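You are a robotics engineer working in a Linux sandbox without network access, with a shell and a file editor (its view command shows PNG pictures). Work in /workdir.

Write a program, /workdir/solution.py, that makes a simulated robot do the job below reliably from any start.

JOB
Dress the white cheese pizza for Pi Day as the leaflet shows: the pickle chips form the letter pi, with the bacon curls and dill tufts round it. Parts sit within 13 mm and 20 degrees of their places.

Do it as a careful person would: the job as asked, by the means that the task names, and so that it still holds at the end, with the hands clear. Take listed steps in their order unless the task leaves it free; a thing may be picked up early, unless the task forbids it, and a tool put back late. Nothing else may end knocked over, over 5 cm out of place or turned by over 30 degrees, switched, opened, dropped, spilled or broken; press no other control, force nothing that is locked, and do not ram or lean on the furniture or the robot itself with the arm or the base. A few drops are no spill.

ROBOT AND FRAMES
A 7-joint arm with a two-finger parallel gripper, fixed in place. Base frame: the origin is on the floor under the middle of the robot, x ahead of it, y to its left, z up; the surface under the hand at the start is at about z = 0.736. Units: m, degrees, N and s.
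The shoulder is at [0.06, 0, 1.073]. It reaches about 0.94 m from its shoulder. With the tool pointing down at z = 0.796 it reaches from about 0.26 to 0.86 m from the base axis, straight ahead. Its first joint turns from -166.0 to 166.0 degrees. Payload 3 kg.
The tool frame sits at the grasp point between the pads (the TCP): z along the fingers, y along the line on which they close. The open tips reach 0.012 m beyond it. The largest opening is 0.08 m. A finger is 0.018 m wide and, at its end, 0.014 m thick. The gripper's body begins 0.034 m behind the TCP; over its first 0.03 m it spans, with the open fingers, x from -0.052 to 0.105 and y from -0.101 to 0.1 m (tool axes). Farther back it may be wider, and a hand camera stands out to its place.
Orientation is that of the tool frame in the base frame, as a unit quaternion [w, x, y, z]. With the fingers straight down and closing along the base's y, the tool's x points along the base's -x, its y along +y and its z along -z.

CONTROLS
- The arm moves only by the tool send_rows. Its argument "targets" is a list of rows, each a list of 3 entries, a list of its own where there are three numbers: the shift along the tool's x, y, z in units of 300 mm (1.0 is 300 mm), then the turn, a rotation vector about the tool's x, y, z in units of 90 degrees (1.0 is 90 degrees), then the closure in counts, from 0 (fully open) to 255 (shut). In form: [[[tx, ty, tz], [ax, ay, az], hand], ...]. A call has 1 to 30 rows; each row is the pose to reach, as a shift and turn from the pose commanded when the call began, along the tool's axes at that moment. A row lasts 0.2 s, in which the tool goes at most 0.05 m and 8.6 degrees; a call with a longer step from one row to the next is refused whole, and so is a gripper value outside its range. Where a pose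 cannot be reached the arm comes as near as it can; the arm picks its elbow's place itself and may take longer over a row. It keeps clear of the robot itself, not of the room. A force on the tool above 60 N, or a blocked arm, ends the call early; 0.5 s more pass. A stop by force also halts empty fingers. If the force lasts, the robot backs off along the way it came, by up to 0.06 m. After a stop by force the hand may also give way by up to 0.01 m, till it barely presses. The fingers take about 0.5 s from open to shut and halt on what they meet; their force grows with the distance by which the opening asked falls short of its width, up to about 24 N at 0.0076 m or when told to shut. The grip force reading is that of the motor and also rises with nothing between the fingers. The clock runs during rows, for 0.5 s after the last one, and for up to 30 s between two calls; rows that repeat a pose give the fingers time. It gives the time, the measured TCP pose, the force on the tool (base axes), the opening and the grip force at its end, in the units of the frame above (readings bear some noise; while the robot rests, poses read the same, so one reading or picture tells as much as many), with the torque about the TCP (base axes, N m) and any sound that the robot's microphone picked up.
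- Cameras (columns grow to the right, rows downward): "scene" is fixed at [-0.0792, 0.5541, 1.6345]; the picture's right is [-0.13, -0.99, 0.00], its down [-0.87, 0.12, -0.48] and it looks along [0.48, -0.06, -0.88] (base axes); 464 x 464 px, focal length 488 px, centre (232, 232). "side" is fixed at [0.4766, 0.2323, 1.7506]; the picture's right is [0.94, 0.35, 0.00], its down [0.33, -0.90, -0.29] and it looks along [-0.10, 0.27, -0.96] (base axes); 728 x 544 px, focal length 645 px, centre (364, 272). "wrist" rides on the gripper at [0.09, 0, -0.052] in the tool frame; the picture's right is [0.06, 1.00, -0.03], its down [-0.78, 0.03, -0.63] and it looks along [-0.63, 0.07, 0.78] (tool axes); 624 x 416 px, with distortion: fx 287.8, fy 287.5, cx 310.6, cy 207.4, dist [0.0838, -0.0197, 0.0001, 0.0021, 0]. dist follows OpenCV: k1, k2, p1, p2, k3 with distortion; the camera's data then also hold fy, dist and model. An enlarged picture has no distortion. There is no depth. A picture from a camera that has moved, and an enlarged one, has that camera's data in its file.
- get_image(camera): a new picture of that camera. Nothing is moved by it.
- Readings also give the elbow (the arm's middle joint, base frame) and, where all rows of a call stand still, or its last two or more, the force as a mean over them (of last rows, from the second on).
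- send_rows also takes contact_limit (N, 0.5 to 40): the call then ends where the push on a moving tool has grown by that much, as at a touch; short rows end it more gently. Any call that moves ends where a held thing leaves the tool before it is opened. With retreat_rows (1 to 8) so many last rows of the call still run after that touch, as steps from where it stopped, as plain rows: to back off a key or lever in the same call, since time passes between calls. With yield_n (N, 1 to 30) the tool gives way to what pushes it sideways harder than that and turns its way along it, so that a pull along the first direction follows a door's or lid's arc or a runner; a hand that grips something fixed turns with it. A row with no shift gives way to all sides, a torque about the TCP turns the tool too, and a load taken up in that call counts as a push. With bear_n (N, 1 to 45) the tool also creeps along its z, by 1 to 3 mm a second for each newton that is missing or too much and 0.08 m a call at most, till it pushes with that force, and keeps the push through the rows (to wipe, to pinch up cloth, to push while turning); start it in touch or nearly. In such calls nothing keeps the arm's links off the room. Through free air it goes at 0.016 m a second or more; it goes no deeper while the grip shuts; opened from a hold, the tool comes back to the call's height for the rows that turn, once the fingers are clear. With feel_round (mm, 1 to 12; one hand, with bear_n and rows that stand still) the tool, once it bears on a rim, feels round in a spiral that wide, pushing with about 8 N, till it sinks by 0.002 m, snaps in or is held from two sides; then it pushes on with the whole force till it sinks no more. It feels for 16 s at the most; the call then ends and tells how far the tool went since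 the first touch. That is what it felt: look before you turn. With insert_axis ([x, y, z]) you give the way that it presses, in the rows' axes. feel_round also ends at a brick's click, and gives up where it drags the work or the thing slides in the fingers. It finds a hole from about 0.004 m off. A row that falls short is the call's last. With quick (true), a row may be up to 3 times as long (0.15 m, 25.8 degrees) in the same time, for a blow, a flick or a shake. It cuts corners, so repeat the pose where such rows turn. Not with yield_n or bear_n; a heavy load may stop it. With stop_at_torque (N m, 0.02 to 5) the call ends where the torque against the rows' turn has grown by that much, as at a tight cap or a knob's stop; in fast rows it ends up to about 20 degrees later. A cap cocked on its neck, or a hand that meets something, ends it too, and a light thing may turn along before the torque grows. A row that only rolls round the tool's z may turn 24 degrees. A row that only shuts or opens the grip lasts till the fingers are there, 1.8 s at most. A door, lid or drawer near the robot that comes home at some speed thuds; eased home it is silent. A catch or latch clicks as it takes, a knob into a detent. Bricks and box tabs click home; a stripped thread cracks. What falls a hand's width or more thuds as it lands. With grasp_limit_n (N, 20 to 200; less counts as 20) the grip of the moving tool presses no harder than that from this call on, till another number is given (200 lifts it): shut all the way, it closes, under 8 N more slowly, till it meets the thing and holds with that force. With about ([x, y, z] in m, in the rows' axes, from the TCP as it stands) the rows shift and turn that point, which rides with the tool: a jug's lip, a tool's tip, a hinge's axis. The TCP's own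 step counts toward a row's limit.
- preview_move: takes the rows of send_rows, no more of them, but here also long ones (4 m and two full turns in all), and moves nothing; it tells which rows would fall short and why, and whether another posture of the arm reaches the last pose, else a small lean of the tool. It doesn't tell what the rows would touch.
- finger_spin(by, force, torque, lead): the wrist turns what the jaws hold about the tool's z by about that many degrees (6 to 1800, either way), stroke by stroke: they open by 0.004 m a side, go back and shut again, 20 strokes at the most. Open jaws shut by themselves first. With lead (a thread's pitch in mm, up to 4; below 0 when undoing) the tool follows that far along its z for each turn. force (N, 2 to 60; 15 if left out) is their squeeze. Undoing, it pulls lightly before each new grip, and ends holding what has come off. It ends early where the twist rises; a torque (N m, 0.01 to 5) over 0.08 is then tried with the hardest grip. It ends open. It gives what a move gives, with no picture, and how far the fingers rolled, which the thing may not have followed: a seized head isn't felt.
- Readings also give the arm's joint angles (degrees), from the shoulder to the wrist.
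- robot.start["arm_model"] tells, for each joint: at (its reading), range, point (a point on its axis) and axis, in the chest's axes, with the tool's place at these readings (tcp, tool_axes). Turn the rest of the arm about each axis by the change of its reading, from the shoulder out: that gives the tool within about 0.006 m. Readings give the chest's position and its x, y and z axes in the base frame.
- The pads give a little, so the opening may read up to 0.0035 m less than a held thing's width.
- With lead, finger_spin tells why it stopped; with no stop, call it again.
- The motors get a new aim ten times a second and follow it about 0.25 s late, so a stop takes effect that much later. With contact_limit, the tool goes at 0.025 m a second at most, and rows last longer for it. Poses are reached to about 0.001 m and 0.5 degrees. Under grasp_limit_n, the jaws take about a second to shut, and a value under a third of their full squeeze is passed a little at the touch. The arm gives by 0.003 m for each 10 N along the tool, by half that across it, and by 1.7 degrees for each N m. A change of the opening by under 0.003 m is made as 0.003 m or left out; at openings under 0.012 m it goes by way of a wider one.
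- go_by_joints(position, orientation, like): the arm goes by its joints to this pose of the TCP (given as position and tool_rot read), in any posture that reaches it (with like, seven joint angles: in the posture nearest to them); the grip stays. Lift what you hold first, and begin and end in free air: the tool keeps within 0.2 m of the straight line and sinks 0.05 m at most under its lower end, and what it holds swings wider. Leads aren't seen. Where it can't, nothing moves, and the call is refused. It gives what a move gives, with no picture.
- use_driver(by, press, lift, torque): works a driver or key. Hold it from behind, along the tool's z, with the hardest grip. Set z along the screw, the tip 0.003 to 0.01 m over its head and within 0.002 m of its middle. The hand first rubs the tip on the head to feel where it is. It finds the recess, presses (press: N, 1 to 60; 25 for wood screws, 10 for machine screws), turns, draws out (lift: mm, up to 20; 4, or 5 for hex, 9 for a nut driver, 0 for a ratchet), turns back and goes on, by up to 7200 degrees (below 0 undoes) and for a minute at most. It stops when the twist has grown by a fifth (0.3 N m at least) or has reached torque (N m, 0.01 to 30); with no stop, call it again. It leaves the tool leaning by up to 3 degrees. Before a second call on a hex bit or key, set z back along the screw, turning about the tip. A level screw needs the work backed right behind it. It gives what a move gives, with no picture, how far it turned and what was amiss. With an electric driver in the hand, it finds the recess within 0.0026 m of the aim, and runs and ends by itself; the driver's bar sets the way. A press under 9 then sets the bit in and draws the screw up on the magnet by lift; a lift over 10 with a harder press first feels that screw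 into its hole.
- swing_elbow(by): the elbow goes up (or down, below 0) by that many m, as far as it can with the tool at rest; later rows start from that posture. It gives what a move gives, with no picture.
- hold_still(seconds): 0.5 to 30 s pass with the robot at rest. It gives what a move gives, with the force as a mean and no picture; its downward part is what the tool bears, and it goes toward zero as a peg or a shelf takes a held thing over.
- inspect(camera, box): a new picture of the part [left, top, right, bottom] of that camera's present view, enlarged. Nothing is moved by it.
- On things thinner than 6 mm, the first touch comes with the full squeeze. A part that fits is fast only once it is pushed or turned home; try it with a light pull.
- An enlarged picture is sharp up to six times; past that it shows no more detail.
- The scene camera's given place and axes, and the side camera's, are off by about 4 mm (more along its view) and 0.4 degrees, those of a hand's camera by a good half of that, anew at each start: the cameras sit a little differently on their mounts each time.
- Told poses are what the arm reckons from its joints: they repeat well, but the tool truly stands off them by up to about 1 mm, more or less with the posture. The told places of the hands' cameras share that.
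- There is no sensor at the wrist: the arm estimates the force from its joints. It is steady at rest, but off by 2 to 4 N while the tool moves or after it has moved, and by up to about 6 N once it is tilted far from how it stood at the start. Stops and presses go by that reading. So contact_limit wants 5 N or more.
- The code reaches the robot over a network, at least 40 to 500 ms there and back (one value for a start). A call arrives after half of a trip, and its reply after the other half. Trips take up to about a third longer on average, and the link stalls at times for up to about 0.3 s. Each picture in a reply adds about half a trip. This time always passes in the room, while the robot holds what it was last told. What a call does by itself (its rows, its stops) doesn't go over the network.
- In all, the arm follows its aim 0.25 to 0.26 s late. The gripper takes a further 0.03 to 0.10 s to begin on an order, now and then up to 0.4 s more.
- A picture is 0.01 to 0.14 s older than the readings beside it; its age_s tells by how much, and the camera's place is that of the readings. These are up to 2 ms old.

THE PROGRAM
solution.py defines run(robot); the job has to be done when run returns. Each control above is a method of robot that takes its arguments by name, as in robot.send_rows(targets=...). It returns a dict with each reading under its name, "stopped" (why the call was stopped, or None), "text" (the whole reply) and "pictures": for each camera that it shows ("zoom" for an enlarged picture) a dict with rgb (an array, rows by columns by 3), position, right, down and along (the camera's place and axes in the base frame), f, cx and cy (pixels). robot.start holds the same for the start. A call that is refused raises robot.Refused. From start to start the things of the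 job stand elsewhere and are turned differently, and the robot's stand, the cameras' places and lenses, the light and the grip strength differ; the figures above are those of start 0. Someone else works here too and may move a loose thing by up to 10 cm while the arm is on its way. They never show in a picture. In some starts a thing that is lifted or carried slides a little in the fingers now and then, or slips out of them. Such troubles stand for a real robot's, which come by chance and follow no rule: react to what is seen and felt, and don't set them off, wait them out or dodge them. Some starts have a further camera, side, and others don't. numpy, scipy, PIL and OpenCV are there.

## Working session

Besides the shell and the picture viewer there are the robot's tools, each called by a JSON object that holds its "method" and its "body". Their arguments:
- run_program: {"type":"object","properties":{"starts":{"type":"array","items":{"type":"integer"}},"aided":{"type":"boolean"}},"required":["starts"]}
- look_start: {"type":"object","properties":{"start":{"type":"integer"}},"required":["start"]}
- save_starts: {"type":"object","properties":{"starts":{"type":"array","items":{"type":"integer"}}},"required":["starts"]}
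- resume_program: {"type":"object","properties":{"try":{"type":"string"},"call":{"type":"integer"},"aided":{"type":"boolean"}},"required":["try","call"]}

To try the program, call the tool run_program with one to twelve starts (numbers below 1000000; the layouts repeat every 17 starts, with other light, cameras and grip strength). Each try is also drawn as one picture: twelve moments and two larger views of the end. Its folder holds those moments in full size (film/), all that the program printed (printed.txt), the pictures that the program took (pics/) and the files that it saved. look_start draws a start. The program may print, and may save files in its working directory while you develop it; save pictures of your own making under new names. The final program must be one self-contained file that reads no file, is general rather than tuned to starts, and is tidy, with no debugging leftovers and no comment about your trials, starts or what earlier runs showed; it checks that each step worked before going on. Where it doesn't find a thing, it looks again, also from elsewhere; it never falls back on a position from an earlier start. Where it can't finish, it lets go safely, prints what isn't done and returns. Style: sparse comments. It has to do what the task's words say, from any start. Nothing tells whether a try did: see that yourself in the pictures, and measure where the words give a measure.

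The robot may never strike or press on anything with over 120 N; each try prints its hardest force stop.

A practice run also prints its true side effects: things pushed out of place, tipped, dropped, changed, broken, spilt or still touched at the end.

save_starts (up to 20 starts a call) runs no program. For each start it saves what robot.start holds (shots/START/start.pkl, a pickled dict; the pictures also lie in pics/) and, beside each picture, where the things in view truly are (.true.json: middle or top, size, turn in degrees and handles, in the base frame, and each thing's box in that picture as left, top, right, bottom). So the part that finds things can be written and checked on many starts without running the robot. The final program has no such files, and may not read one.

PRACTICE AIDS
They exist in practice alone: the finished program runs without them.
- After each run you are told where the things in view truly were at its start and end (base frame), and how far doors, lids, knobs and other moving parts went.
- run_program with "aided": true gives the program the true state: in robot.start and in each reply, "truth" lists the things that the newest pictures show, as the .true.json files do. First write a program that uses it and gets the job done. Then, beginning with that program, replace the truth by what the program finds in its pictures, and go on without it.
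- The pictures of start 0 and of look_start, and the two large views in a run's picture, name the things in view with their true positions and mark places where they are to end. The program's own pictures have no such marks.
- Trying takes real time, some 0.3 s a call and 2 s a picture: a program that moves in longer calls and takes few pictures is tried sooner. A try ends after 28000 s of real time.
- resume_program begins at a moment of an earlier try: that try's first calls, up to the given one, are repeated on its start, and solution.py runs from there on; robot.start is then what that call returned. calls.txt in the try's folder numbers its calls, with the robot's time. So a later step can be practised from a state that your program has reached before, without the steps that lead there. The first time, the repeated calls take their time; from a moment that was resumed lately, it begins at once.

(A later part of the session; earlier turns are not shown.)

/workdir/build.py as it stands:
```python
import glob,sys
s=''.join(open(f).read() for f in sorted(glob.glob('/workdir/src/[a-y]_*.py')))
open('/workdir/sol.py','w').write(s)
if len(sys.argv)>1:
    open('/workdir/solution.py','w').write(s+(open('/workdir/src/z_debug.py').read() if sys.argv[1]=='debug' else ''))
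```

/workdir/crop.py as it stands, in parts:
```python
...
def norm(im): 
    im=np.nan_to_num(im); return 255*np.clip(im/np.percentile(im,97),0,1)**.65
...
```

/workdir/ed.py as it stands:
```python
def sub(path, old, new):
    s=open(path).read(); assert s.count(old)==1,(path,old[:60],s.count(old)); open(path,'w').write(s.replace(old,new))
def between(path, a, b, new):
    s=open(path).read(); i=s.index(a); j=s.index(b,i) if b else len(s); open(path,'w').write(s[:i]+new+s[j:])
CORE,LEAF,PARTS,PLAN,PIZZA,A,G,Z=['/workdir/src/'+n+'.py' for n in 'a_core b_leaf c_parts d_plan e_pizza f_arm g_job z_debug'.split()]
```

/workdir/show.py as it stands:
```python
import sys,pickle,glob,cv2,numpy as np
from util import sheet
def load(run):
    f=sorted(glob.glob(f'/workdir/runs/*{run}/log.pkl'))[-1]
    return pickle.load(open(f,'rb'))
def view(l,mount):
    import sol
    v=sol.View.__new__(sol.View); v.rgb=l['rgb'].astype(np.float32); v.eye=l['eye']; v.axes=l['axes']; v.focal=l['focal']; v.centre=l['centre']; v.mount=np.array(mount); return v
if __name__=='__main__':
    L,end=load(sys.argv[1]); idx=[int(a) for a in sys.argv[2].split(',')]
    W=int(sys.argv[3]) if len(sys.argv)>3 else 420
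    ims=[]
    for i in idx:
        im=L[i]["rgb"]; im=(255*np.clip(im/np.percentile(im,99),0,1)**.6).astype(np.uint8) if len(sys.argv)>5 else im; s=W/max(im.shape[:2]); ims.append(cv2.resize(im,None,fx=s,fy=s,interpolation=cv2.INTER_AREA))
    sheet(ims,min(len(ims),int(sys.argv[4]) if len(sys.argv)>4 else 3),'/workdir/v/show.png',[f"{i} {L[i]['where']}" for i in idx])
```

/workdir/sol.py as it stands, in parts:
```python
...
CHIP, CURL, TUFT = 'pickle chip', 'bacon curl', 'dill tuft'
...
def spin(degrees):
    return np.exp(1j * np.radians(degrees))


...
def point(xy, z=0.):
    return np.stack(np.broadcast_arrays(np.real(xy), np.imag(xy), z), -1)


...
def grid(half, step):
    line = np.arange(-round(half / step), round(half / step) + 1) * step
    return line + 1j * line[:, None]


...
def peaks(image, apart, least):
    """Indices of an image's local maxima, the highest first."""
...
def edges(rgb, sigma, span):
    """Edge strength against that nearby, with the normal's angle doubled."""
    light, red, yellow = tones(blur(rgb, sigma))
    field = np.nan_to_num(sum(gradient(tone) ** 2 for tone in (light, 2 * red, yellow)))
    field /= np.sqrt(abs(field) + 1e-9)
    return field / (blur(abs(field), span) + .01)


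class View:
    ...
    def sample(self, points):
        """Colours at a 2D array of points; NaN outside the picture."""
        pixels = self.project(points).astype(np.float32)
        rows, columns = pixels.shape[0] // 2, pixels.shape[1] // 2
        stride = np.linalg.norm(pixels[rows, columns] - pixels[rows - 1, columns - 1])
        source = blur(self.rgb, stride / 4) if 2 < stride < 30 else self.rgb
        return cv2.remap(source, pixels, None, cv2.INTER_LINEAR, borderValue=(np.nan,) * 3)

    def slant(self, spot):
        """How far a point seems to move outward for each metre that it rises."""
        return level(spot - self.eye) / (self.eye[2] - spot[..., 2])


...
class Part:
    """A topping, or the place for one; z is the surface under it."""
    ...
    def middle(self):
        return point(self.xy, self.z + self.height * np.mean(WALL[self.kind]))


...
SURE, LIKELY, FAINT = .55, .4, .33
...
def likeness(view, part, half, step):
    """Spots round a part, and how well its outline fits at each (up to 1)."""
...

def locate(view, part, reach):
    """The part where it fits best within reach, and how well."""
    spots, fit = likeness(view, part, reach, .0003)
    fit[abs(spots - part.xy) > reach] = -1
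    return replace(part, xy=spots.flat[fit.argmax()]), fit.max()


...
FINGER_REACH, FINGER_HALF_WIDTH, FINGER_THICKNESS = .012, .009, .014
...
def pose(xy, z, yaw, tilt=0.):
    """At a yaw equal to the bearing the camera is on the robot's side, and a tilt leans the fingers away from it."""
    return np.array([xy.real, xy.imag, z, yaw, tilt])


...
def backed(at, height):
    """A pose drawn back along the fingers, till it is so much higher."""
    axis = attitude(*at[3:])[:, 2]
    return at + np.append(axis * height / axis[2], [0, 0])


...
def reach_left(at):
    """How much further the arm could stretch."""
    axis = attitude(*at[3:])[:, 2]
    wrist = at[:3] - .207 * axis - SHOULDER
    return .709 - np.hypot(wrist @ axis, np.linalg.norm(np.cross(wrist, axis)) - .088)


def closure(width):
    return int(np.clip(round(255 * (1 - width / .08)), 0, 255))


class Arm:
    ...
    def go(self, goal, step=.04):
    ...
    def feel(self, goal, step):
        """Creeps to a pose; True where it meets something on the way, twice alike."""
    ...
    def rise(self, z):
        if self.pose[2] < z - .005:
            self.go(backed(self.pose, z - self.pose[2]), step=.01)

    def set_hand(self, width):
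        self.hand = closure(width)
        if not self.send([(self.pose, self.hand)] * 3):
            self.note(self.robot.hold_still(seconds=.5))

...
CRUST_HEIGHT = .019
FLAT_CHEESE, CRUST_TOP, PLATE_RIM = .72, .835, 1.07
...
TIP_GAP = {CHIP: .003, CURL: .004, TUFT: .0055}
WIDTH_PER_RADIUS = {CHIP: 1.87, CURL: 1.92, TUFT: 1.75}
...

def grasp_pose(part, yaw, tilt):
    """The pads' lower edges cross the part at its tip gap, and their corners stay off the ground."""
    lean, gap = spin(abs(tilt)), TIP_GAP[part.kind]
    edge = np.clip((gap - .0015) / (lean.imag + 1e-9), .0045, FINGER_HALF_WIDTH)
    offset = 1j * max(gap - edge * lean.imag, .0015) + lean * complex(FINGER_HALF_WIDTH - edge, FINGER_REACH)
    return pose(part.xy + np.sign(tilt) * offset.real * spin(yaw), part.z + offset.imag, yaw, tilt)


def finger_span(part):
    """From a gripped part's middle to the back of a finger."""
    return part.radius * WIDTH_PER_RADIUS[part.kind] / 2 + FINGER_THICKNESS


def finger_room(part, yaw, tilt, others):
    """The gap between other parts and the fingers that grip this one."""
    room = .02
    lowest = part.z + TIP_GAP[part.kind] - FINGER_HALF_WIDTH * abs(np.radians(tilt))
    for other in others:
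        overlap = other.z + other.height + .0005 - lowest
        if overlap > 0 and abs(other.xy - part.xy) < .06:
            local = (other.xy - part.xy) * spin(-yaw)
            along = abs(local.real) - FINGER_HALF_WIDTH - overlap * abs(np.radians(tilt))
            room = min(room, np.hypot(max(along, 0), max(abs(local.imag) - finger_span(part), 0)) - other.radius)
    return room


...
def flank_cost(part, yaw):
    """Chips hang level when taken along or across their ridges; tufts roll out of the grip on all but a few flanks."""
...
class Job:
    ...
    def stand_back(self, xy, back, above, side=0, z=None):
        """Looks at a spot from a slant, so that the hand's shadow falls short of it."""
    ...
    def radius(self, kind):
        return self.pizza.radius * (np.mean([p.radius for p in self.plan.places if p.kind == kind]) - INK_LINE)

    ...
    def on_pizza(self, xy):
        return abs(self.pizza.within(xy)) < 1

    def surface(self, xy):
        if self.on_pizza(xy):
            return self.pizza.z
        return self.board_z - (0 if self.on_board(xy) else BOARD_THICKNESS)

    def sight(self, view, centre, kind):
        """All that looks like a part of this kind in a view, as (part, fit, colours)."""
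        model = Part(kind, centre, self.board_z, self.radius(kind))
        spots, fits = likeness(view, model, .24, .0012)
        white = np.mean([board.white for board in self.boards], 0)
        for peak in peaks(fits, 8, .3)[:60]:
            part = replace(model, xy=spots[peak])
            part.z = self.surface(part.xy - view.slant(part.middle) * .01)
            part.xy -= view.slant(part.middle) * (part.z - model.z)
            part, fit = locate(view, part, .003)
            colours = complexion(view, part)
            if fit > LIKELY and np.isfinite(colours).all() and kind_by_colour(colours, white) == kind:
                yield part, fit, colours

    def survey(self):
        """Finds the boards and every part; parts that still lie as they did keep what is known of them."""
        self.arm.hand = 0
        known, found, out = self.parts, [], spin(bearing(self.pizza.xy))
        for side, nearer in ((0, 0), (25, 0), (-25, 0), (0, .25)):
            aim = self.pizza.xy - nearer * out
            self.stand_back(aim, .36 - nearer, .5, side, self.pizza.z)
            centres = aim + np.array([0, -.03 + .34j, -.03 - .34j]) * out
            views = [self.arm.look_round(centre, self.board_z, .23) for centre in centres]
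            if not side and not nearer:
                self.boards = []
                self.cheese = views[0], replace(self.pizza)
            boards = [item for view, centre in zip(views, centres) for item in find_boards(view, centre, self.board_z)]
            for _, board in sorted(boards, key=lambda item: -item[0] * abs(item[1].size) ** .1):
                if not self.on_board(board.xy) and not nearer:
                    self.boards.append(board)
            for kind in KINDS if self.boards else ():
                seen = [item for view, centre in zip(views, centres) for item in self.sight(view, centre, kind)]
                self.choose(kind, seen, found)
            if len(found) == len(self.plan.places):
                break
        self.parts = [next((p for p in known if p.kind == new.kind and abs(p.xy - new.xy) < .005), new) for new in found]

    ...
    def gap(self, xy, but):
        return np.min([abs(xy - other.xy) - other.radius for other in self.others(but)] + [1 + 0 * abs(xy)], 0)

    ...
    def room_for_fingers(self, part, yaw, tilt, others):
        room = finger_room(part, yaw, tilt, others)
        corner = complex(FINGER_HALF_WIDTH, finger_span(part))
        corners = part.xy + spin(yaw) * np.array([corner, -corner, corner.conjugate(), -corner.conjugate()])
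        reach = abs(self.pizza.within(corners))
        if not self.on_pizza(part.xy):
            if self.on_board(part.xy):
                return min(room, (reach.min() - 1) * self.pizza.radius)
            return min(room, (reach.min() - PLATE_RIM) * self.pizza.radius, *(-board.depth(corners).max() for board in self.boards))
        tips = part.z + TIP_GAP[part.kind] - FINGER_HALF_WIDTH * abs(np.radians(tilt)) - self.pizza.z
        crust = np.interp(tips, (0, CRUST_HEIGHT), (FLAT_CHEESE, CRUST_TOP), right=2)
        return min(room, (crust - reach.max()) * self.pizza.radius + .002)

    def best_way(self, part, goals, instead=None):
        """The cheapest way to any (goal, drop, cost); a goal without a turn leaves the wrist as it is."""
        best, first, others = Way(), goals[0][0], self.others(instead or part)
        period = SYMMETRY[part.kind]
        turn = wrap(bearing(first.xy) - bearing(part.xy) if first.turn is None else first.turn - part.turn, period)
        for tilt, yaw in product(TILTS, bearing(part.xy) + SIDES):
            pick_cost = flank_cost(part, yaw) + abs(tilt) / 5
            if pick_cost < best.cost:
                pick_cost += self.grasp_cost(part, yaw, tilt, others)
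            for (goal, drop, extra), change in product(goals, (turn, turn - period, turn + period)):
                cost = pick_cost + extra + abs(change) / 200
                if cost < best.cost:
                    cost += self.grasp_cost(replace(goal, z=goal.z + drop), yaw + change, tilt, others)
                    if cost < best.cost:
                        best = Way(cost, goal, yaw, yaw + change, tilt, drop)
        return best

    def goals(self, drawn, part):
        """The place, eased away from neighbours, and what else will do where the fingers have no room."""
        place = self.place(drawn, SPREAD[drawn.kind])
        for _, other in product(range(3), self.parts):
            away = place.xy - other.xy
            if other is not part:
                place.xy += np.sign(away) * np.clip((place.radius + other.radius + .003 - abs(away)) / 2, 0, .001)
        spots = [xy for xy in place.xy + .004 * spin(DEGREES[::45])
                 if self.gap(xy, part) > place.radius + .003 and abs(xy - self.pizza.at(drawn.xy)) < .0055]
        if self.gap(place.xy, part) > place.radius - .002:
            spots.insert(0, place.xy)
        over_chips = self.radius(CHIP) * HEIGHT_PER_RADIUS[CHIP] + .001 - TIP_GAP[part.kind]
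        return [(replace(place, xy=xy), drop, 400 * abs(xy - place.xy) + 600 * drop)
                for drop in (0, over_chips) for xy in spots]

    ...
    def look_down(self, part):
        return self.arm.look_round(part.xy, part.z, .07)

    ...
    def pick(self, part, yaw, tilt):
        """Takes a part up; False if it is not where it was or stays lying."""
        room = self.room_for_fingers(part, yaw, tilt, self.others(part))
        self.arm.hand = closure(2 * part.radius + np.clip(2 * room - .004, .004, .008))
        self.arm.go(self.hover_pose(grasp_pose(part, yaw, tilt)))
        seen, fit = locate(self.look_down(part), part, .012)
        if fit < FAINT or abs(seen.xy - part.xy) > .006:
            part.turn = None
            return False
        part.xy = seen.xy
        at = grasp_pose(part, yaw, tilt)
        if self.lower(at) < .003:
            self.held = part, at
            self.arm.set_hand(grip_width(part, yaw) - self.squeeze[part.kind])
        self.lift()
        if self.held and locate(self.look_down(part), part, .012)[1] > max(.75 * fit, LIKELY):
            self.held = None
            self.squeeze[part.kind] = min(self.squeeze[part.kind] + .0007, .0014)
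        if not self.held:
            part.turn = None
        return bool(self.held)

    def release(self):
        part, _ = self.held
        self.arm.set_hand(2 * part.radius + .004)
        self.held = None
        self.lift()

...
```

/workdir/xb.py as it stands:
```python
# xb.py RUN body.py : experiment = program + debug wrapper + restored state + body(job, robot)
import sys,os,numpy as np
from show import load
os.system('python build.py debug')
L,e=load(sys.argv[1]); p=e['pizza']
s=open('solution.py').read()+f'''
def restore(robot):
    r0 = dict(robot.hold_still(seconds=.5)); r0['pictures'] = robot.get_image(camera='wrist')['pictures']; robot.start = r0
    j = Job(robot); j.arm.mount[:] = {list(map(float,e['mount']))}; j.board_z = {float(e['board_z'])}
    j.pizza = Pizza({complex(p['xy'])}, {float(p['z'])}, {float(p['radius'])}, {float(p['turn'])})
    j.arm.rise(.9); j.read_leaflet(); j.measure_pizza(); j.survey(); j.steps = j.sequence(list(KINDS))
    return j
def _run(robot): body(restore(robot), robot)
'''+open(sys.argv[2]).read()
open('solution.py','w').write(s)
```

```bash
cd /workdir && python - <<'E'
from ed import *
sub(PARTS,'''def locate(view, part, reach):
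    """The part where it fits best within reach, and how well."""
    spots, fit = likeness(view, part, reach, .0003)
    fit[abs(spots - part.xy) > reach] = -1
    return replace(part, xy=spots.flat[fit.argmax()]), fit.max()
''','''def radiance(view, part, spots, step):
    """How well edges radiate from each spot, as a tuft's needles do."""
    rays = grid(part.radius, step) / part.radius
    kernel = -np.sign(rays).conj() ** 2 * (abs(abs(rays) - .72) < .32)
    return fftconvolve(edges(view.sample(point(spots, part.middle[2])), 1, 8), kernel / abs(kernel).sum(), 'same').real


def locate(view, part, reach, step=.0003):
    """The part where it fits best within reach, and how well."""
    spots, fit = likeness(view, part, reach, step)
    fit[abs(spots - part.xy) > reach] = -np.inf
    best = np.argmax(fit + 2 * radiance(view, part, spots, step) if part.kind == TUFT else fit)
    return replace(part, xy=spots.flat[best]), fit.max()
''')
sub(G,'''    def sight(self, view, centre, kind):
        """All that looks like a part of this kind in a view, as (part, fit, colours)."""
        model = Part(kind, centre, self.board_z, self.radius(kind))
        spots, fits = likeness(view, model, .24, .0012)
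        white = np.mean([board.white for board in self.boards], 0)
        for peak in peaks(fits, 8, .3)[:60]:
            part = replace(model, xy=spots[peak])
            part.z = self.surface(part.xy - view.slant(part.middle) * .01)
            part.xy -= view.slant(part.middle) * (part.z - model.z)
            part, fit = locate(view, part, .003)
''','''    def guesses(self, view, centre, kind):
        """Where parts of a kind may lie, each with how far off that may be."""
        model = Part(kind, centre, self.board_z, self.radius(kind))
        spots, fits = likeness(view, model, .24, .0012)
        for peak in peaks(fits, 8, .3)[:60]:
            part = replace(model, xy=spots[peak])
            part.z = self.surface(part.xy - view.slant(part.middle) * .01)
            part.xy -= view.slant(part.middle) * (part.z - model.z)
            yield part, .003
        for part in self.parts:
            if part.kind == kind and self.on_pizza(part.xy):
                yield replace(model, xy=part.xy, z=part.z), .007

    def sight(self, view, centre, kind):
        """All that looks like a part of this kind in a view, as (part, fit, colours)."""
        white = np.mean([board.white for board in self.boards], 0)
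        for guess, reach in self.guesses(view, centre, kind):
            part, fit = locate(view, guess, reach)
''')
sub(G,"abs(p.xy - new.xy) < .005), new)","abs(p.xy - new.xy) < .006), new)")
sub(G,'''        for side, nearer in ((0, 0), (25, 0), (-25, 0), (0, .25)):
            aim = self.pizza.xy - nearer * out
            self.stand_back(aim, .36 - nearer, .5, side, self.pizza.z)
''','''        for side, nearer, back in ((0, 0, .36), (25, 0, .36), (-25, 0, .26), (0, .25, .11)):
            aim = self.pizza.xy - nearer * out
            self.stand_back(aim, back, .5, side, self.pizza.z)
''')
sub(G,"pick_cost = flank_cost(part, yaw) + abs(tilt) / 5","pick_cost = flank_cost(part, yaw) + abs(tilt) * (.6 if self.on_pizza(first.xy) else .2)")
sub(G,"HEIGHT_PER_RADIUS[CHIP] + .001 - TIP_GAP","HEIGHT_PER_RADIUS[CHIP] + .003 - TIP_GAP")
sub(G,"self.arm.set_hand(2 * part.radius + .004)","self.arm.set_hand(WIDTH_PER_RADIUS[part.kind] * part.radius + .0055)")
E
cat > x4.py <<'E'
def body(j, robot):
    a = j.arm
    for xy, yaw, z, tilts in ((.5+.15j, 170, j.board_z-.009, (0, -18, -28, -38, 18)), (.868+.235j, 200, j.board_z, (-28,))):
        for tilt in tilts:
            a.hand = closure(.033)
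            at = pose(xy, z + .012*np.cos(np.radians(tilt)) + .009*abs(np.sin(np.radians(tilt))), yaw, tilt)
            a.go(backed(at, .07)); a.go(backed(at, .012), step=.012)
            met = a.feel(backed(at, -.006), .0008)
            print(xy, tilt, met, np.round((a.pose-at)*[1e3,1e3,1e3,1,1],1), a.reply['contact_force'], a.reply['torque'], reach_left(at))
            a.rise(z+.09)
E
python xb.py 042_start10 x4.py; python build.py; head -12 runs/042_start10/trace.txt | cut -c1-200; grep "^> examine.*\(tuft\|curl\) 0.[78]" runs/042_start10/trace.txt | head -8; python -c "
from show import load
print(load('042_start10')[1]['boards'])"
```

```text
    #1 find_pizza w80.1/80.0 f0.1 F[-1. -2. -3.] q[ 38 -35   1 133   1  73  -1]  
  find_pizza  -> <pizza 0.5650,0.4300 z0.7650 R0.1400 t0.0>
  measure_pizza  -> V4 <pizza 0.5453,0.4235 z0.7650 R0.1540 t260.0>
  survey  -> None parts [13, 3, 3] unknown 19 boards 2 mount [0. 0. 0. 0. 0. 0.]
    #27 feel w5.6/4.7 f0.1 F[-1. -1. -0.] q[ 40  69  32  63 -36  57 -82] ODD ["stopped in row 6: the force on the tool changed by as much as was asked; the commanded pose now lies on the row's line, a
    #29 feel w5.6/4.7 f0.0 F[-2. -0.  0.] q[ 40  69  32  63 -36  57 -82] ODD ["stopped in row 10: the force on the tool changed by as much as was asked; the commanded pose now lies on the row's line, 
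  touch  0.4487+0.655j 0.7566 -> 0.7499
  measure_pizza  -> V16 <pizza 0.5497,0.4197 z0.7704 R0.1540 t260.0>
  measure_cheese  -> None <pizza 0.5480,0.4194 z0.7704 R0.1540 t260.0>
  survey  -> None parts [13, 3, 3] unknown 8 boards 2 mount [ 0.001  -0.0021 -0.0045  0.0063 -0.006   0.009 ]
> carry  <chip 0.3393,0.5617 z0.7499 t124> <chip 0.5834,0.5020 z0.7704 t260> c0.7 y122>78 tilt0 drop0 @82s
    locate[pick] V20 fit 0.79 off 0.0+0.6j
> examine  <curl 0.7591,0.2008 z0.7499 tNone> @504s
> examine  <curl 0.8017,0.2378 z0.7499 tNone> @532s
> examine  <curl 0.8521,0.3134 z0.7499 tNone> @559s
> examine  <tuft 0.7915,0.1724 z0.7499 tNone> @646s
> examine  <tuft 0.8401,0.2123 z0.7499 tNone> @679s
> examine  <tuft 0.7367,0.2151 z0.7499 tNone> @706s
> examine  <tuft 0.8881,0.2585 z0.7499 tNone> @740s
[{'xy': np.complex128(0.3721267233840036+0.6713704357802761j), 'size': (0.23013136291503908+0.2193061065673828j), 'turn': 29.47589111328125, 'white': array([205.86133, 201.51636, 195.41948], dtype=float32)}, {'xy': np.complex128(0.8153810265773593+0.23846387780658085j), 'size': (0.20585800170898438+0.138369140625j), 'turn': 42.709388732910156, 'white': array([183.9411 , 178.88129, 172.68178], dtype=float32)}]
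```

```bash
cd /workdir && ls runs/042_start10 runs/042_start10/film | head -30
```

```text
runs/042_start10:
calls.txt
film
film.png
log.pkl
pics
printed.txt
solution.py
trace.txt

runs/042_start10/film:
00_0s.png
01_56s.png
02_109s.png
03_174s.png
04_276s.png
05_431s.png
06_596s.png
07_777s.png
08_962s.png
09_1190s.png
10_1469s.png
11_1677s.png
```

View /workdir/runs/042_start10/film/00_0s.png

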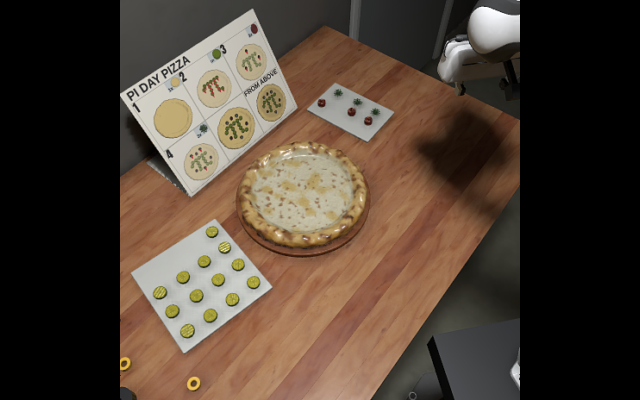

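```bash
cd /workdir && sed -i 's/(.5+.15j, 170/(.63+.2j, 170/' x4.py && python xb.py 042_start10 x4.py
```

```text
(no output)
```

{"method": "resume_program", "body": {"try": "042_start10", "call": 2}}

```text
start 10: the program ran to its end; ended at 127 s after 50 calls; force stops 0; side effects: none; picture: runs/043_start10/film.png
truly, at the start (base frame, m): pickle chip middle [0.339, 0.561, 0.754], turned -55.0 degrees; pickle chip middle [0.309, 0.608, 0.754], turned -103.0 degrees; pickle chip middle [0.282, 0.655, 0.754], turned 137.0 degrees; pickle chip middle [0.259, 0.702, 0.754], turned -156.0 degrees; pickle chip middle [0.387, 0.589, 0.754], turned 83.0 degrees; pickle chip middle [0.359, 0.634, 0.754], turned -63.0 degrees; pickle chip middle [0.331, 0.682, 0.754], turned -41.0 degrees; pickle chip middle [0.306, 0.732, 0.754], turned 143.0 degrees; pickle chip middle [0.436, 0.616, 0.754], turned -159.0 degrees; pickle chip middle [0.409, 0.662, 0.754], turned 126.0 degrees; pickle chip middle [0.379, 0.709, 0.754], turned -59.0 degrees; pickle chip middle [0.353, 0.757, 0.754], turned -124.0 degrees; pickle chip middle [0.482, 0.641, 0.754], turned 173.0 degrees; bacon curl middle [0.757, 0.202, 0.757], turned -110.0 degrees; bacon curl middle [0.8, 0.239, 0.757], turned -158.0 degrees; bacon curl middle [0.851, 0.315, 0.757], turned -118.0 degrees
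truly, at the end (base frame, m): pickle chip middle [0.339, 0.561, 0.754], turned -55.0 degrees; pickle chip middle [0.309, 0.608, 0.754], turned -103.0 degrees; pickle chip middle [0.282, 0.655, 0.754], turned 137.0 degrees; pickle chip middle [0.259, 0.702, 0.754], turned -156.0 degrees; pickle chip middle [0.387, 0.589, 0.754], turned 83.0 degrees; pickle chip middle [0.359, 0.634, 0.754], turned -63.0 degrees; pickle chip middle [0.331, 0.682, 0.754], turned -41.0 degrees; pickle chip middle [0.306, 0.732, 0.754], turned 143.0 degrees; pickle chip middle [0.436, 0.616, 0.754], turned -159.0 degrees; pickle chip middle [0.409, 0.662, 0.754], turned 126.0 degrees; pickle chip middle [0.379, 0.709, 0.754], turned -59.0 degrees; pickle chip middle [0.353, 0.757, 0.754], turned -124.0 degrees; pickle chip middle [0.482, 0.641, 0.754], turned 173.0 degrees; bacon curl middle [0.758, 0.202, 0.757], turned -110.0 degrees; bacon curl middle [0.801, 0.239, 0.757], turned -158.0 degrees; bacon curl middle [0.851, 0.315, 0.757], turned -117.0 degrees
(0.63+0.2j) 0 True [-0.1 -0.5  0.2  0.2 -0.1] [-1.8, -0.3, 0.7] [0.22, -0.1, 0.05] 0.18068250805618236
(0.63+0.2j) -18 True [-0.1 -0.3  0.1  0.1 -0. ] [-2.9, -0.2, 3.6] [0.15, 0.01, -0.02] 0.2231259406398819
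(0.63+0.2j) -28 True [-2.5  0.1  5.5  0.1  0.1] [-2.2, -0.8, -0.4] [0.19, -0.05, -0.04] 0.23822555890140829
(0.63+0.2j) -38 True [-8.7  2.  12.5  0.  -0.2] [-0.8, -1.5, -1.6] [0.13, 0.08, 0.04] 0.24694196087170095
(0.63+0.2j) 18 True [ 0.2  0.  -0.1 -0.1 -0.1] [-0.2, -1.7, 1.2] [0.31, -0.07, -0.09] 0.12491435677990625
(0.868+0.235j) -28 True [ 0.5  0.4 -0.   0.1  0.1] [-1.0, -1.8, -1.0] [0.33, -0.11, 0.07] 0.02170575293404764
```

```bash
cd /workdir && python - <<'E'
from ed import *
between(G,"def grasp_pose","def finger_span",'''def tip_height(part, tilt):
    """Where the fingers' lowest corner is when they grip a part."""
    return part.z + max(TIP_GAP[part.kind] - 2 * FINGER_HALF_WIDTH * spin(abs(tilt)).imag, .0007)


def grasp_pose(part, yaw, tilt):
    """The more the fingers lean, the nearer to their low corner they take the part."""
    lean = spin(abs(tilt))
    edge = np.clip((TIP_GAP[part.kind] - .0015) / (lean.imag + 1e-9), .0045, FINGER_HALF_WIDTH)
    offset = lean * complex(FINGER_HALF_WIDTH, FINGER_REACH) - edge * lean.real
    return pose(part.xy + np.sign(tilt) * offset.real * spin(yaw), tip_height(part, tilt) + offset.imag, yaw, tilt)


''')
sub(G,'''    lowest = part.z + TIP_GAP[part.kind] - FINGER_HALF_WIDTH * abs(np.radians(tilt))
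''','''    lowest = tip_height(part, tilt)
''')
sub(G,'''        tips = part.z + TIP_GAP[part.kind] - FINGER_HALF_WIDTH * abs(np.radians(tilt)) - self.pizza.z
        crust = np.interp(tips, (0, CRUST_HEIGHT), (FLAT_CHEESE, CRUST_TOP), right=2)
''','''        crust = np.interp(tip_height(part, tilt) - self.pizza.z, (0, CRUST_HEIGHT), (FLAT_CHEESE, CRUST_TOP), right=2)
''')
E
python build.py; python build.py debug; python tr.py 042_start48 9 14; python show.py 042_start48 59,60,61,62 330 4 g
```

```text
C chip .158,.713 t164 > .561,.501 c0.6 y164>128 @283s V52:.89/0 V53:.13/5 V55:.77/1
C chip .285,.685 t147 > .524,.548 c0.8 y146>127 @309s V56:.88/0 f0.0 V57:.31/9 V59:.21/11
examine  <chip .524,.548 tNone> @333s V62:.30/12 EXAMINE-NO CARRY-NO
review  @342s measure_pizza V64 <pizza 0.4929,0.5227 z0.7594 R0.1388 t308.0> survey parts [13, 3, 3] unknown 7 boards 2 #198stand_back:
examine  <chip .275,.671 tNone> @368s V73:.92/4
```

View /workdir/v/show.png

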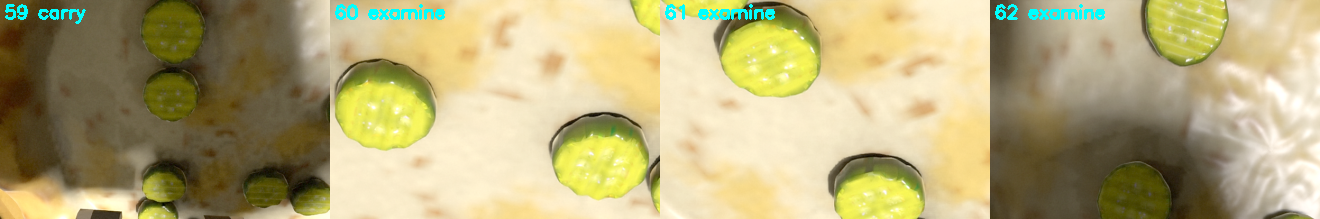

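```bash
cd /workdir && grep -n "V56 " -B1 -A22 runs/042_start48/trace.txt | cut -c1-200; python - <<'E'
import sys,numpy as np
sys.path.insert(0,'/workdir')
from show import load
L,e=load('042_start48')
for a in range(55,64):
    b=a+1
    A=[x for x in L[a]['truth']]; s=''
    for x in L[b]['truth']:
        m=min(A,key=lambda y:np.linalg.norm(np.subtract(y['centre'],x['centre']))); d=np.round(np.subtract(x['centre'],m['centre'])*1e3).astype(int)
        if abs(d).max()>1: s+=f" {x['name'][-4:]}{x['centre']}{x['yaw']} {x.get('tilt')}"
    print(b,round(L[b]['width']*1e3,1),L[b]['force'],s)
E
python show.py 042_start48 56,57,58 420 3 g
```

```text
110-> carry  <chip 0.2853,0.6853 z0.7407 t147> <chip 0.5248,0.5484 z0.7594 t308> c0.8 y146>127 tilt0 drop0 @309s
111:    locate[pick] V56 fit 0.88 off 0.0+0.3j
112-  lower  [  0.2853   0.6856   0.7557 145.8014   0.    ] -> -0.0003
113-    #172 set_hand w13.3/23.2 f0.0 F[1. 0. 2.] q[ 51  60  27  79 -32  48 -58]  
114-    locate[pick] V57 fit 0.31 off -0.9-8.7j
115-  pick  <chip 0.2853,0.6853 z0.7407 t147> 145.8014 0 -> True
116-  pizza_stayed  V58 0.5248+0.5484j -> True
117-  lower  [  0.5248   0.5484   0.7759 126.8014   0.    ] -> -0.0001
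118-    #179 set_hand w29.3/29.5 f0.0 F[0. 0. 0.] q[ 32  56  23  81 -26  48 -64]  
119-    locate[carry] V59 fit 0.21 off -8.4+7.5j
120-> examine  <chip 0.5248,0.5484 z0.7594 tNone> @333s
121-    locate[examine] V62 fit 0.30 off -10.5+5.7j
122-  examine  -> False
123-  carry  -> False
124-> review  @342s
125-  measure_pizza  -> V64 <pizza 0.4929,0.5227 z0.7594 R0.1388 t308.0>
126-  survey  -> None parts [13, 3, 3] unknown 7 boards 2 mount [-0.0001 -0.0005  0.0006  0.0003  0.001  -0.0019]
127-    #198 stand_back w79.9/80.0 f0.0 F[0. 0. 0.] q[ 42  -4   9 134   1  38   0]  
128-  review  -> None
129-> examine  <chip 0.2759,0.6714 z0.7407 tNone> @368s
130-    locate[examine] V73 fit 0.92 off 3.3-2.7j
131-  examine  -> True
132-> carry  <chip 0.2792,0.6687 z0.7407 t163> <chip 0.5252,0.5486 z0.7594 t308> c2.6 y170>135 tilt0 drop0 @378s
133-    locate[pick] V74 fit 0.88 off -0.6-0.3j
56 33.7 0.1 
57 23.4 0.1  chip[0.278, 0.668, 0.746]164.0 0
58 23.4 0.2 
59 29.3 0.0 
60 79.9 0.1 
61 79.9 0.0 
62 79.9 0.0 
63 79.9 0.0 
64 79.9 0.0 
```

View /workdir/v/show.png

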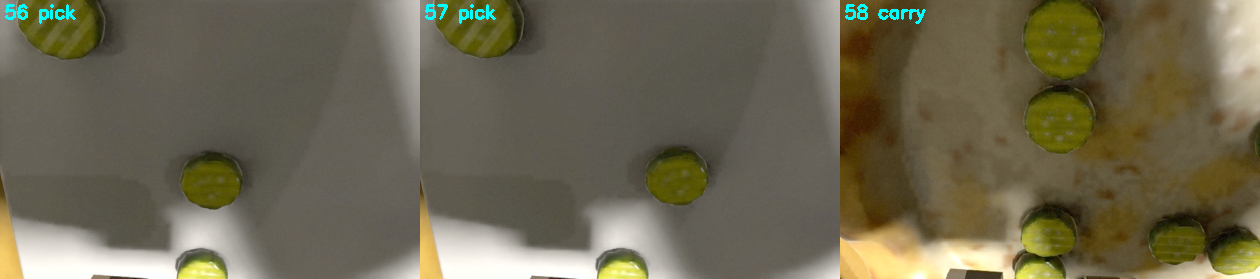

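```bash
cd /workdir && python - <<'E'
from ed import *
sub(G,'''        if self.held and locate(self.look_down(part), part, .012)[1] > max(.75 * fit, LIKELY):
''','''        nearby = np.clip(self.gap(part.xy, part), .012, .03)
        if self.held and locate(self.look_down(part), part, nearby)[1] > max(.75 * fit, LIKELY):
''')
E
python build.py; python build.py debug
```

```text
(no output)
```

{"method": "run_program", "body": {"starts": [10,48,61,60,64,57], "aided": true}}

```text
start 10: the program ran to its end; ended at 797 s after 434 calls; force stops 0; side effects: none; picture: runs/044_start10/film.png
truly, at the start (base frame, m): pickle chip middle [0.339, 0.561, 0.754], turned -55.0 degrees; pickle chip middle [0.309, 0.608, 0.754], turned -103.0 degrees; pickle chip middle [0.282, 0.655, 0.754], turned 137.0 degrees; pickle chip middle [0.259, 0.702, 0.754], turned -156.0 degrees; pickle chip middle [0.387, 0.589, 0.754], turned 83.0 degrees; pickle chip middle [0.359, 0.634, 0.754], turned -63.0 degrees; pickle chip middle [0.331, 0.682, 0.754], turned -41.0 degrees; pickle chip middle [0.306, 0.732, 0.754], turned 143.0 degrees; pickle chip middle [0.436, 0.616, 0.754], turned -159.0 degrees; pickle chip middle [0.409, 0.662, 0.754], turned 126.0 degrees; pickle chip middle [0.379, 0.709, 0.754], turned -59.0 degrees; pickle chip middle [0.353, 0.757, 0.754], turned -124.0 degrees; pickle chip middle [0.482, 0.641, 0.754], turned 173.0 degrees; bacon curl middle [0.757, 0.202, 0.757], turned -110.0 degrees; bacon curl middle [0.8, 0.239, 0.757], turned -158.0 degrees; bacon curl middle [0.851, 0.315, 0.757], turned -118.0 degrees
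truly, at the end (base frame, m): pickle chip middle [0.584, 0.499, 0.776], turned -100.0 degrees; pickle chip middle [0.607, 0.472, 0.776], turned -101.0 degrees; pickle chip middle [0.49, 0.396, 0.776], turned 81.0 degrees; pickle chip middle [0.58, 0.345, 0.776], turned -100.0 degrees; pickle chip middle [0.471, 0.367, 0.776], turned 80.0 degrees; pickle chip middle [0.599, 0.442, 0.776], turned -100.0 degrees; pickle chip middle [0.592, 0.408, 0.776], turned -100.0 degrees; pickle chip middle [0.553, 0.388, 0.776], turned 81.0 degrees; pickle chip middle [0.587, 0.377, 0.776], turned -99.0 degrees; pickle chip middle [0.522, 0.394, 0.776], turned 80.0 degrees; pickle chip middle [0.533, 0.454, 0.776], turned -101.0 degrees; pickle chip middle [0.505, 0.467, 0.776], turned -99.0 degrees; pickle chip middle [0.567, 0.446, 0.776], turned -100.0 degrees; bacon curl middle [0.509, 0.34, 0.778], turned -102.0 degrees; bacon curl middle [0.633, 0.402, 0.778], turned -102.0 degrees; bacon curl middle [0.525, 0.497, 0.778], turned -100.0 degrees
The pizza is dressed.

start 48: the program ran to its end; ended at 725 s after 399 calls; force stops 0; side effects: none; picture: runs/044_start48/film.png
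truly, at the start (base frame, m): pickle chip middle [0.257, 0.559, 0.746], turned -33.0 degrees; pickle chip middle [0.209, 0.594, 0.746], turned -81.0 degrees; pickle chip middle [0.165, 0.629, 0.746], turned 159.0 degrees; pickle chip middle [0.124, 0.665, 0.746], turned -134.0 degrees; pickle chip middle [0.293, 0.606, 0.746], turned 105.0 degrees; pickle chip middle [0.248, 0.639, 0.746], turned -41.0 degrees; pickle chip middle [0.202, 0.674, 0.746], turned -19.0 degrees; pickle chip middle [0.158, 0.713, 0.746], turned 165.0 degrees; pickle chip middle [0.33, 0.65, 0.746], turned -137.0 degrees; pickle chip middle [0.286, 0.685, 0.746], turned 148.0 degrees; pickle chip middle [0.238, 0.719, 0.746], turned -37.0 degrees; pickle chip middle [0.193, 0.756, 0.746], turned -102.0 degrees; pickle chip middle [0.365, 0.694, 0.746], turned -165.0 degrees; bacon curl middle [0.679, 0.333, 0.747], turned 24.0 degrees; bacon curl middle [0.714, 0.401, 0.747], turned 95.0 degrees; bacon curl middle [0.799, 0.419, 0.747], turned 108.0 degrees
truly, at the end (base frame, m): pickle chip middle [0.459, 0.595, 0.765], turned -51.0 degrees; pickle chip middle [0.491, 0.595, 0.765], turned -50.0 degrees; pickle chip middle [0.482, 0.44, 0.765], turned 127.0 degrees; pickle chip middle [0.46, 0.534, 0.765], turned 128.0 degrees; pickle chip middle [0.475, 0.469, 0.765], turned 130.0 degrees; pickle chip middle [0.507, 0.571, 0.765], turned -51.0 degrees; pickle chip middle [0.433, 0.522, 0.765], turned -50.0 degrees; pickle chip middle [0.526, 0.548, 0.765], turned 130.0 degrees; pickle chip middle [0.542, 0.524, 0.765], turned 129.0 degrees; pickle chip middle [0.562, 0.501, 0.765], turned 128.0 degrees; pickle chip middle [0.485, 0.55, 0.765], turned -51.0 degrees; pickle chip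 middle [0.496, 0.491, 0.765], turned -50.0 degrees; pickle chip middle [0.518, 0.509, 0.765], turned 129.0 degrees; bacon curl middle [0.524, 0.453, 0.767], turned -52.0 degrees; bacon curl middle [0.552, 0.57, 0.767], turned -51.0 degrees; bacon curl middle [0.421, 0.557, 0.767], turned -52.0 degrees
The pizza is dressed.

start 61: the program ran to its end; ended at 708 s after 433 calls; force stops 0; side effects: none; picture: runs/044_start61/film.png
truly, at the start (base frame, m): pickle chip middle [0.339, 0.561, 0.754], turned -55.0 degrees; pickle chip middle [0.309, 0.608, 0.754], turned -103.0 degrees; pickle chip middle [0.282, 0.655, 0.754], turned 137.0 degrees; pickle chip middle [0.259, 0.702, 0.754], turned -156.0 degrees; pickle chip middle [0.387, 0.589, 0.754], turned 83.0 degrees; pickle chip middle [0.359, 0.634, 0.754], turned -63.0 degrees; pickle chip middle [0.331, 0.682, 0.754], turned -41.0 degrees; pickle chip middle [0.306, 0.732, 0.754], turned 143.0 degrees; pickle chip middle [0.435, 0.616, 0.754], turned -159.0 degrees; pickle chip middle [0.409, 0.662, 0.754], turned 126.0 degrees; pickle chip middle [0.379, 0.709, 0.754], turned -59.0 degrees; pickle chip middle [0.353, 0.757, 0.754], turned -124.0 degrees; pickle chip middle [0.482, 0.641, 0.754], turned 173.0 degrees; bacon curl middle [0.757, 0.202, 0.757], turned -110.0 degrees; bacon curl middle [0.8, 0.239, 0.757], turned -158.0 degrees; bacon curl middle [0.851, 0.315, 0.757], turned -118.0 degrees
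truly, at the end (base frame, m): pickle chip middle [0.581, 0.5, 0.776], turned -99.0 degrees; pickle chip middle [0.606, 0.473, 0.776], turned -98.0 degrees; pickle chip middle [0.487, 0.395, 0.776], turned 82.0 degrees; pickle chip middle [0.58, 0.347, 0.776], turned -99.0 degrees; pickle chip middle [0.472, 0.365, 0.776], turned 78.0 degrees; pickle chip middle [0.596, 0.443, 0.776], turned -100.0 degrees; pickle chip middle [0.591, 0.41, 0.776], turned -99.0 degrees; pickle chip middle [0.564, 0.446, 0.776], turned 82.0 degrees; pickle chip middle [0.586, 0.378, 0.776], turned -98.0 degrees; pickle chip middle [0.553, 0.388, 0.776], turned 81.0 degrees; pickle chip middle [0.532, 0.453, 0.776], turned -99.0 degrees; pickle chip middle [0.521, 0.394, 0.776], turned -98.0 degrees; pickle chip middle [0.503, 0.466, 0.776], turned -98.0 degrees; bacon curl middle [0.512, 0.342, 0.778], turned -102.0 degrees; bacon curl middle [0.631, 0.402, 0.778], turned -101.0 degrees; bacon curl middle [0.521, 0.496, 0.778], turned -101.0 degrees
The pizza is dressed.

start 60: the program ran to its end; ended at 1116 s after 822 calls; force stops 0; side effects: none; picture: runs/044_start60/film.png
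truly, at the start (base frame, m): pickle chip middle [0.283, 0.511, 0.751], turned -41.0 degrees; pickle chip middle [0.243, 0.55, 0.751], turned -89.0 degrees; pickle chip middle [0.207, 0.588, 0.751], turned 151.0 degrees; pickle chip middle [0.173, 0.628, 0.751], turned -142.0 degrees; pickle chip middle [0.323, 0.55, 0.751], turned 96.0 degrees; pickle chip middle [0.285, 0.586, 0.751], turned -49.0 degrees; pickle chip middle [0.247, 0.625, 0.751], turned -27.0 degrees; pickle chip middle [0.212, 0.668, 0.751], turned 156.0 degrees; pickle chip middle [0.363, 0.586, 0.751], turned -145.0 degrees; pickle chip middle [0.327, 0.625, 0.751], turned 140.0 degrees; pickle chip middle [0.287, 0.663, 0.751], turned -46.0 degrees; pickle chip middle [0.25, 0.703, 0.751], turned -110.0 degrees; pickle chip middle [0.402, 0.622, 0.751], turned -173.0 degrees; bacon curl middle [0.751, 0.191, 0.753], turned 19.0 degrees; bacon curl middle [0.778, 0.285, 0.753], turned 137.0 degrees; bacon curl middle [0.773, 0.324, 0.753], turned -8.0 degrees
truly, at the end (base frame, m): pickle chip middle [0.636, 0.504, 0.77], turned -113.0 degrees; pickle chip middle [0.648, 0.475, 0.77], turned -105.0 degrees; pickle chip middle [0.521, 0.4, 0.77], turned 70.0 degrees; pickle chip middle [0.586, 0.469, 0.77], turned -108.0 degrees; pickle chip middle [0.542, 0.421, 0.77], turned 70.0 degrees; pickle chip middle [0.563, 0.486, 0.77], turned -109.0 degrees; pickle chip middle [0.622, 0.394, 0.77], turned -110.0 degrees; pickle chip middle [0.642, 0.448, 0.77], turned 71.0 degrees; pickle chip middle [0.633, 0.423, 0.77], turned -107.0 degrees; pickle chip middle [0.596, 0.406, 0.77], turned 72.0 degrees; pickle chip middle [0.614, 0.366, 0.77], turned -109.0 degrees; pickle chip middle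 [0.57, 0.418, 0.77], turned -108.0 degrees; pickle chip middle [0.614, 0.457, 0.77], turned -109.0 degrees; bacon curl middle [0.552, 0.368, 0.772], turned -107.0 degrees; bacon curl middle [0.666, 0.411, 0.772], turned -113.0 degrees; bacon curl middle [0.583, 0.508, 0.772], turned -108.0 degrees
Stopped, as some parts could not be put right. Not done: 1 x dill tuft.

start 64: the program ran to its end; ended at 1414 s after 1052 calls; force stops 0; side effects: none; picture: runs/044_start64/film.png
truly, at the start (base frame, m): pickle chip middle [0.293, 0.513, 0.747], turned -50.0 degrees; pickle chip middle [0.259, 0.558, 0.747], turned -98.0 degrees; pickle chip middle [0.229, 0.603, 0.747], turned 142.0 degrees; pickle chip middle [0.201, 0.648, 0.747], turned -151.0 degrees; pickle chip middle [0.339, 0.546, 0.747], turned 87.0 degrees; pickle chip middle [0.307, 0.589, 0.747], turned -58.0 degrees; pickle chip middle [0.275, 0.634, 0.747], turned -36.0 degrees; pickle chip middle [0.246, 0.682, 0.747], turned 147.0 degrees; pickle chip middle [0.385, 0.576, 0.747], turned -154.0 degrees; pickle chip middle [0.355, 0.621, 0.747], turned 131.0 degrees; pickle chip middle [0.321, 0.665, 0.747], turned -55.0 degrees; pickle chip middle [0.29, 0.711, 0.747], turned -119.0 degrees; pickle chip middle [0.43, 0.606, 0.747], turned 178.0 degrees; bacon curl middle [0.64, 0.197, 0.75], turned 118.0 degrees; bacon curl middle [0.695, 0.235, 0.75], turned -31.0 degrees; bacon curl middle [0.728, 0.28, 0.75], turned -136.0 degrees
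truly, at the end (base frame, m): pickle chip middle [0.478, 0.493, 0.769], turned -32.0 degrees; pickle chip middle [0.514, 0.501, 0.769], turned 149.0 degrees; pickle chip middle [0.535, 0.362, 0.769], turned 147.0 degrees; pickle chip middle [0.591, 0.445, 0.769], turned 146.0 degrees; pickle chip middle [0.555, 0.336, 0.769], turned 143.0 degrees; pickle chip middle [0.538, 0.482, 0.769], turned -34.0 degrees; pickle chip middle [0.565, 0.464, 0.769], turned -35.0 degrees; pickle chip middle [0.551, 0.393, 0.769], turned 147.0 degrees; pickle chip middle [0.619, 0.426, 0.769], turned 147.0 degrees; pickle chip middle [0.57, 0.419, 0.769], turned 147.0 degrees; pickle chip middle [0.475, 0.406, 0.769], turned -35.0 degrees; pickle chip middle [0.521, 0.453, 0.769], turned 147.0 degrees; pickle chip middle [0.5, 0.427, 0.769], turned 147.0 degrees; bacon curl middle [0.593, 0.359, 0.772], turned -37.0 degrees; bacon curl middle [0.457, 0.436, 0.772], turned -37.0 degrees; bacon curl middle [0.588, 0.496, 0.772], turned -47.0 degrees
Stopped, as some parts could not be put right. Not done: 1 x dill tuft.

start 57: the program ran to its end; ended at 659 s after 386 calls; force stops 0; side effects: none; picture: runs/044_start57/film.png
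truly, at the start (base frame, m): pickle chip middle [0.291, 0.514, 0.762], turned -56.0 degrees; pickle chip middle [0.261, 0.563, 0.762], turned -104.0 degrees; pickle chip middle [0.235, 0.612, 0.762], turned 136.0 degrees; pickle chip middle [0.212, 0.659, 0.762], turned -157.0 degrees; pickle chip middle [0.34, 0.542, 0.762], turned 81.0 degrees; pickle chip middle [0.313, 0.589, 0.762], turned -64.0 degrees; pickle chip middle [0.285, 0.637, 0.762], turned -42.0 degrees; pickle chip middle [0.261, 0.689, 0.762], turned 141.0 degrees; pickle chip middle [0.39, 0.568, 0.762], turned -160.0 degrees; pickle chip middle [0.364, 0.616, 0.762], turned 125.0 degrees; pickle chip middle [0.335, 0.664, 0.762], turned -61.0 degrees; pickle chip middle [0.309, 0.714, 0.762], turned -125.0 degrees; pickle chip middle [0.438, 0.593, 0.762], turned 172.0 degrees; bacon curl middle [0.606, 0.148, 0.765], turned -11.0 degrees; bacon curl middle [0.67, 0.201, 0.765], turned -141.0 degrees; bacon curl middle [0.687, 0.253, 0.765], turned -69.0 degrees
truly, at the end (base frame, m): pickle chip middle [0.539, 0.504, 0.784], turned -51.0 degrees; pickle chip middle [0.577, 0.504, 0.784], turned -49.0 degrees; pickle chip middle [0.559, 0.362, 0.784], turned 131.0 degrees; pickle chip middle [0.613, 0.45, 0.784], turned 129.0 degrees; pickle chip middle [0.569, 0.329, 0.784], turned 128.0 degrees; pickle chip middle [0.635, 0.425, 0.784], turned -50.0 degrees; pickle chip middle [0.594, 0.477, 0.784], turned -51.0 degrees; pickle chip middle [0.569, 0.455, 0.784], turned 131.0 degrees; pickle chip middle [0.657, 0.398, 0.784], turned 130.0 degrees; pickle chip middle [0.512, 0.421, 0.784], turned 130.0 degrees; pickle chip middle [0.581, 0.386, 0.784], turned -51.0 degrees; pickle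 chip middle [0.607, 0.406, 0.784], turned 130.0 degrees; pickle chip middle [0.542, 0.434, 0.784], turned 130.0 degrees; bacon curl middle [0.613, 0.341, 0.787], turned -50.0 degrees; bacon curl middle [0.502, 0.455, 0.787], turned -51.0 degrees; bacon curl middle [0.647, 0.476, 0.787], turned -49.0 degrees
The pizza is dressed.
```

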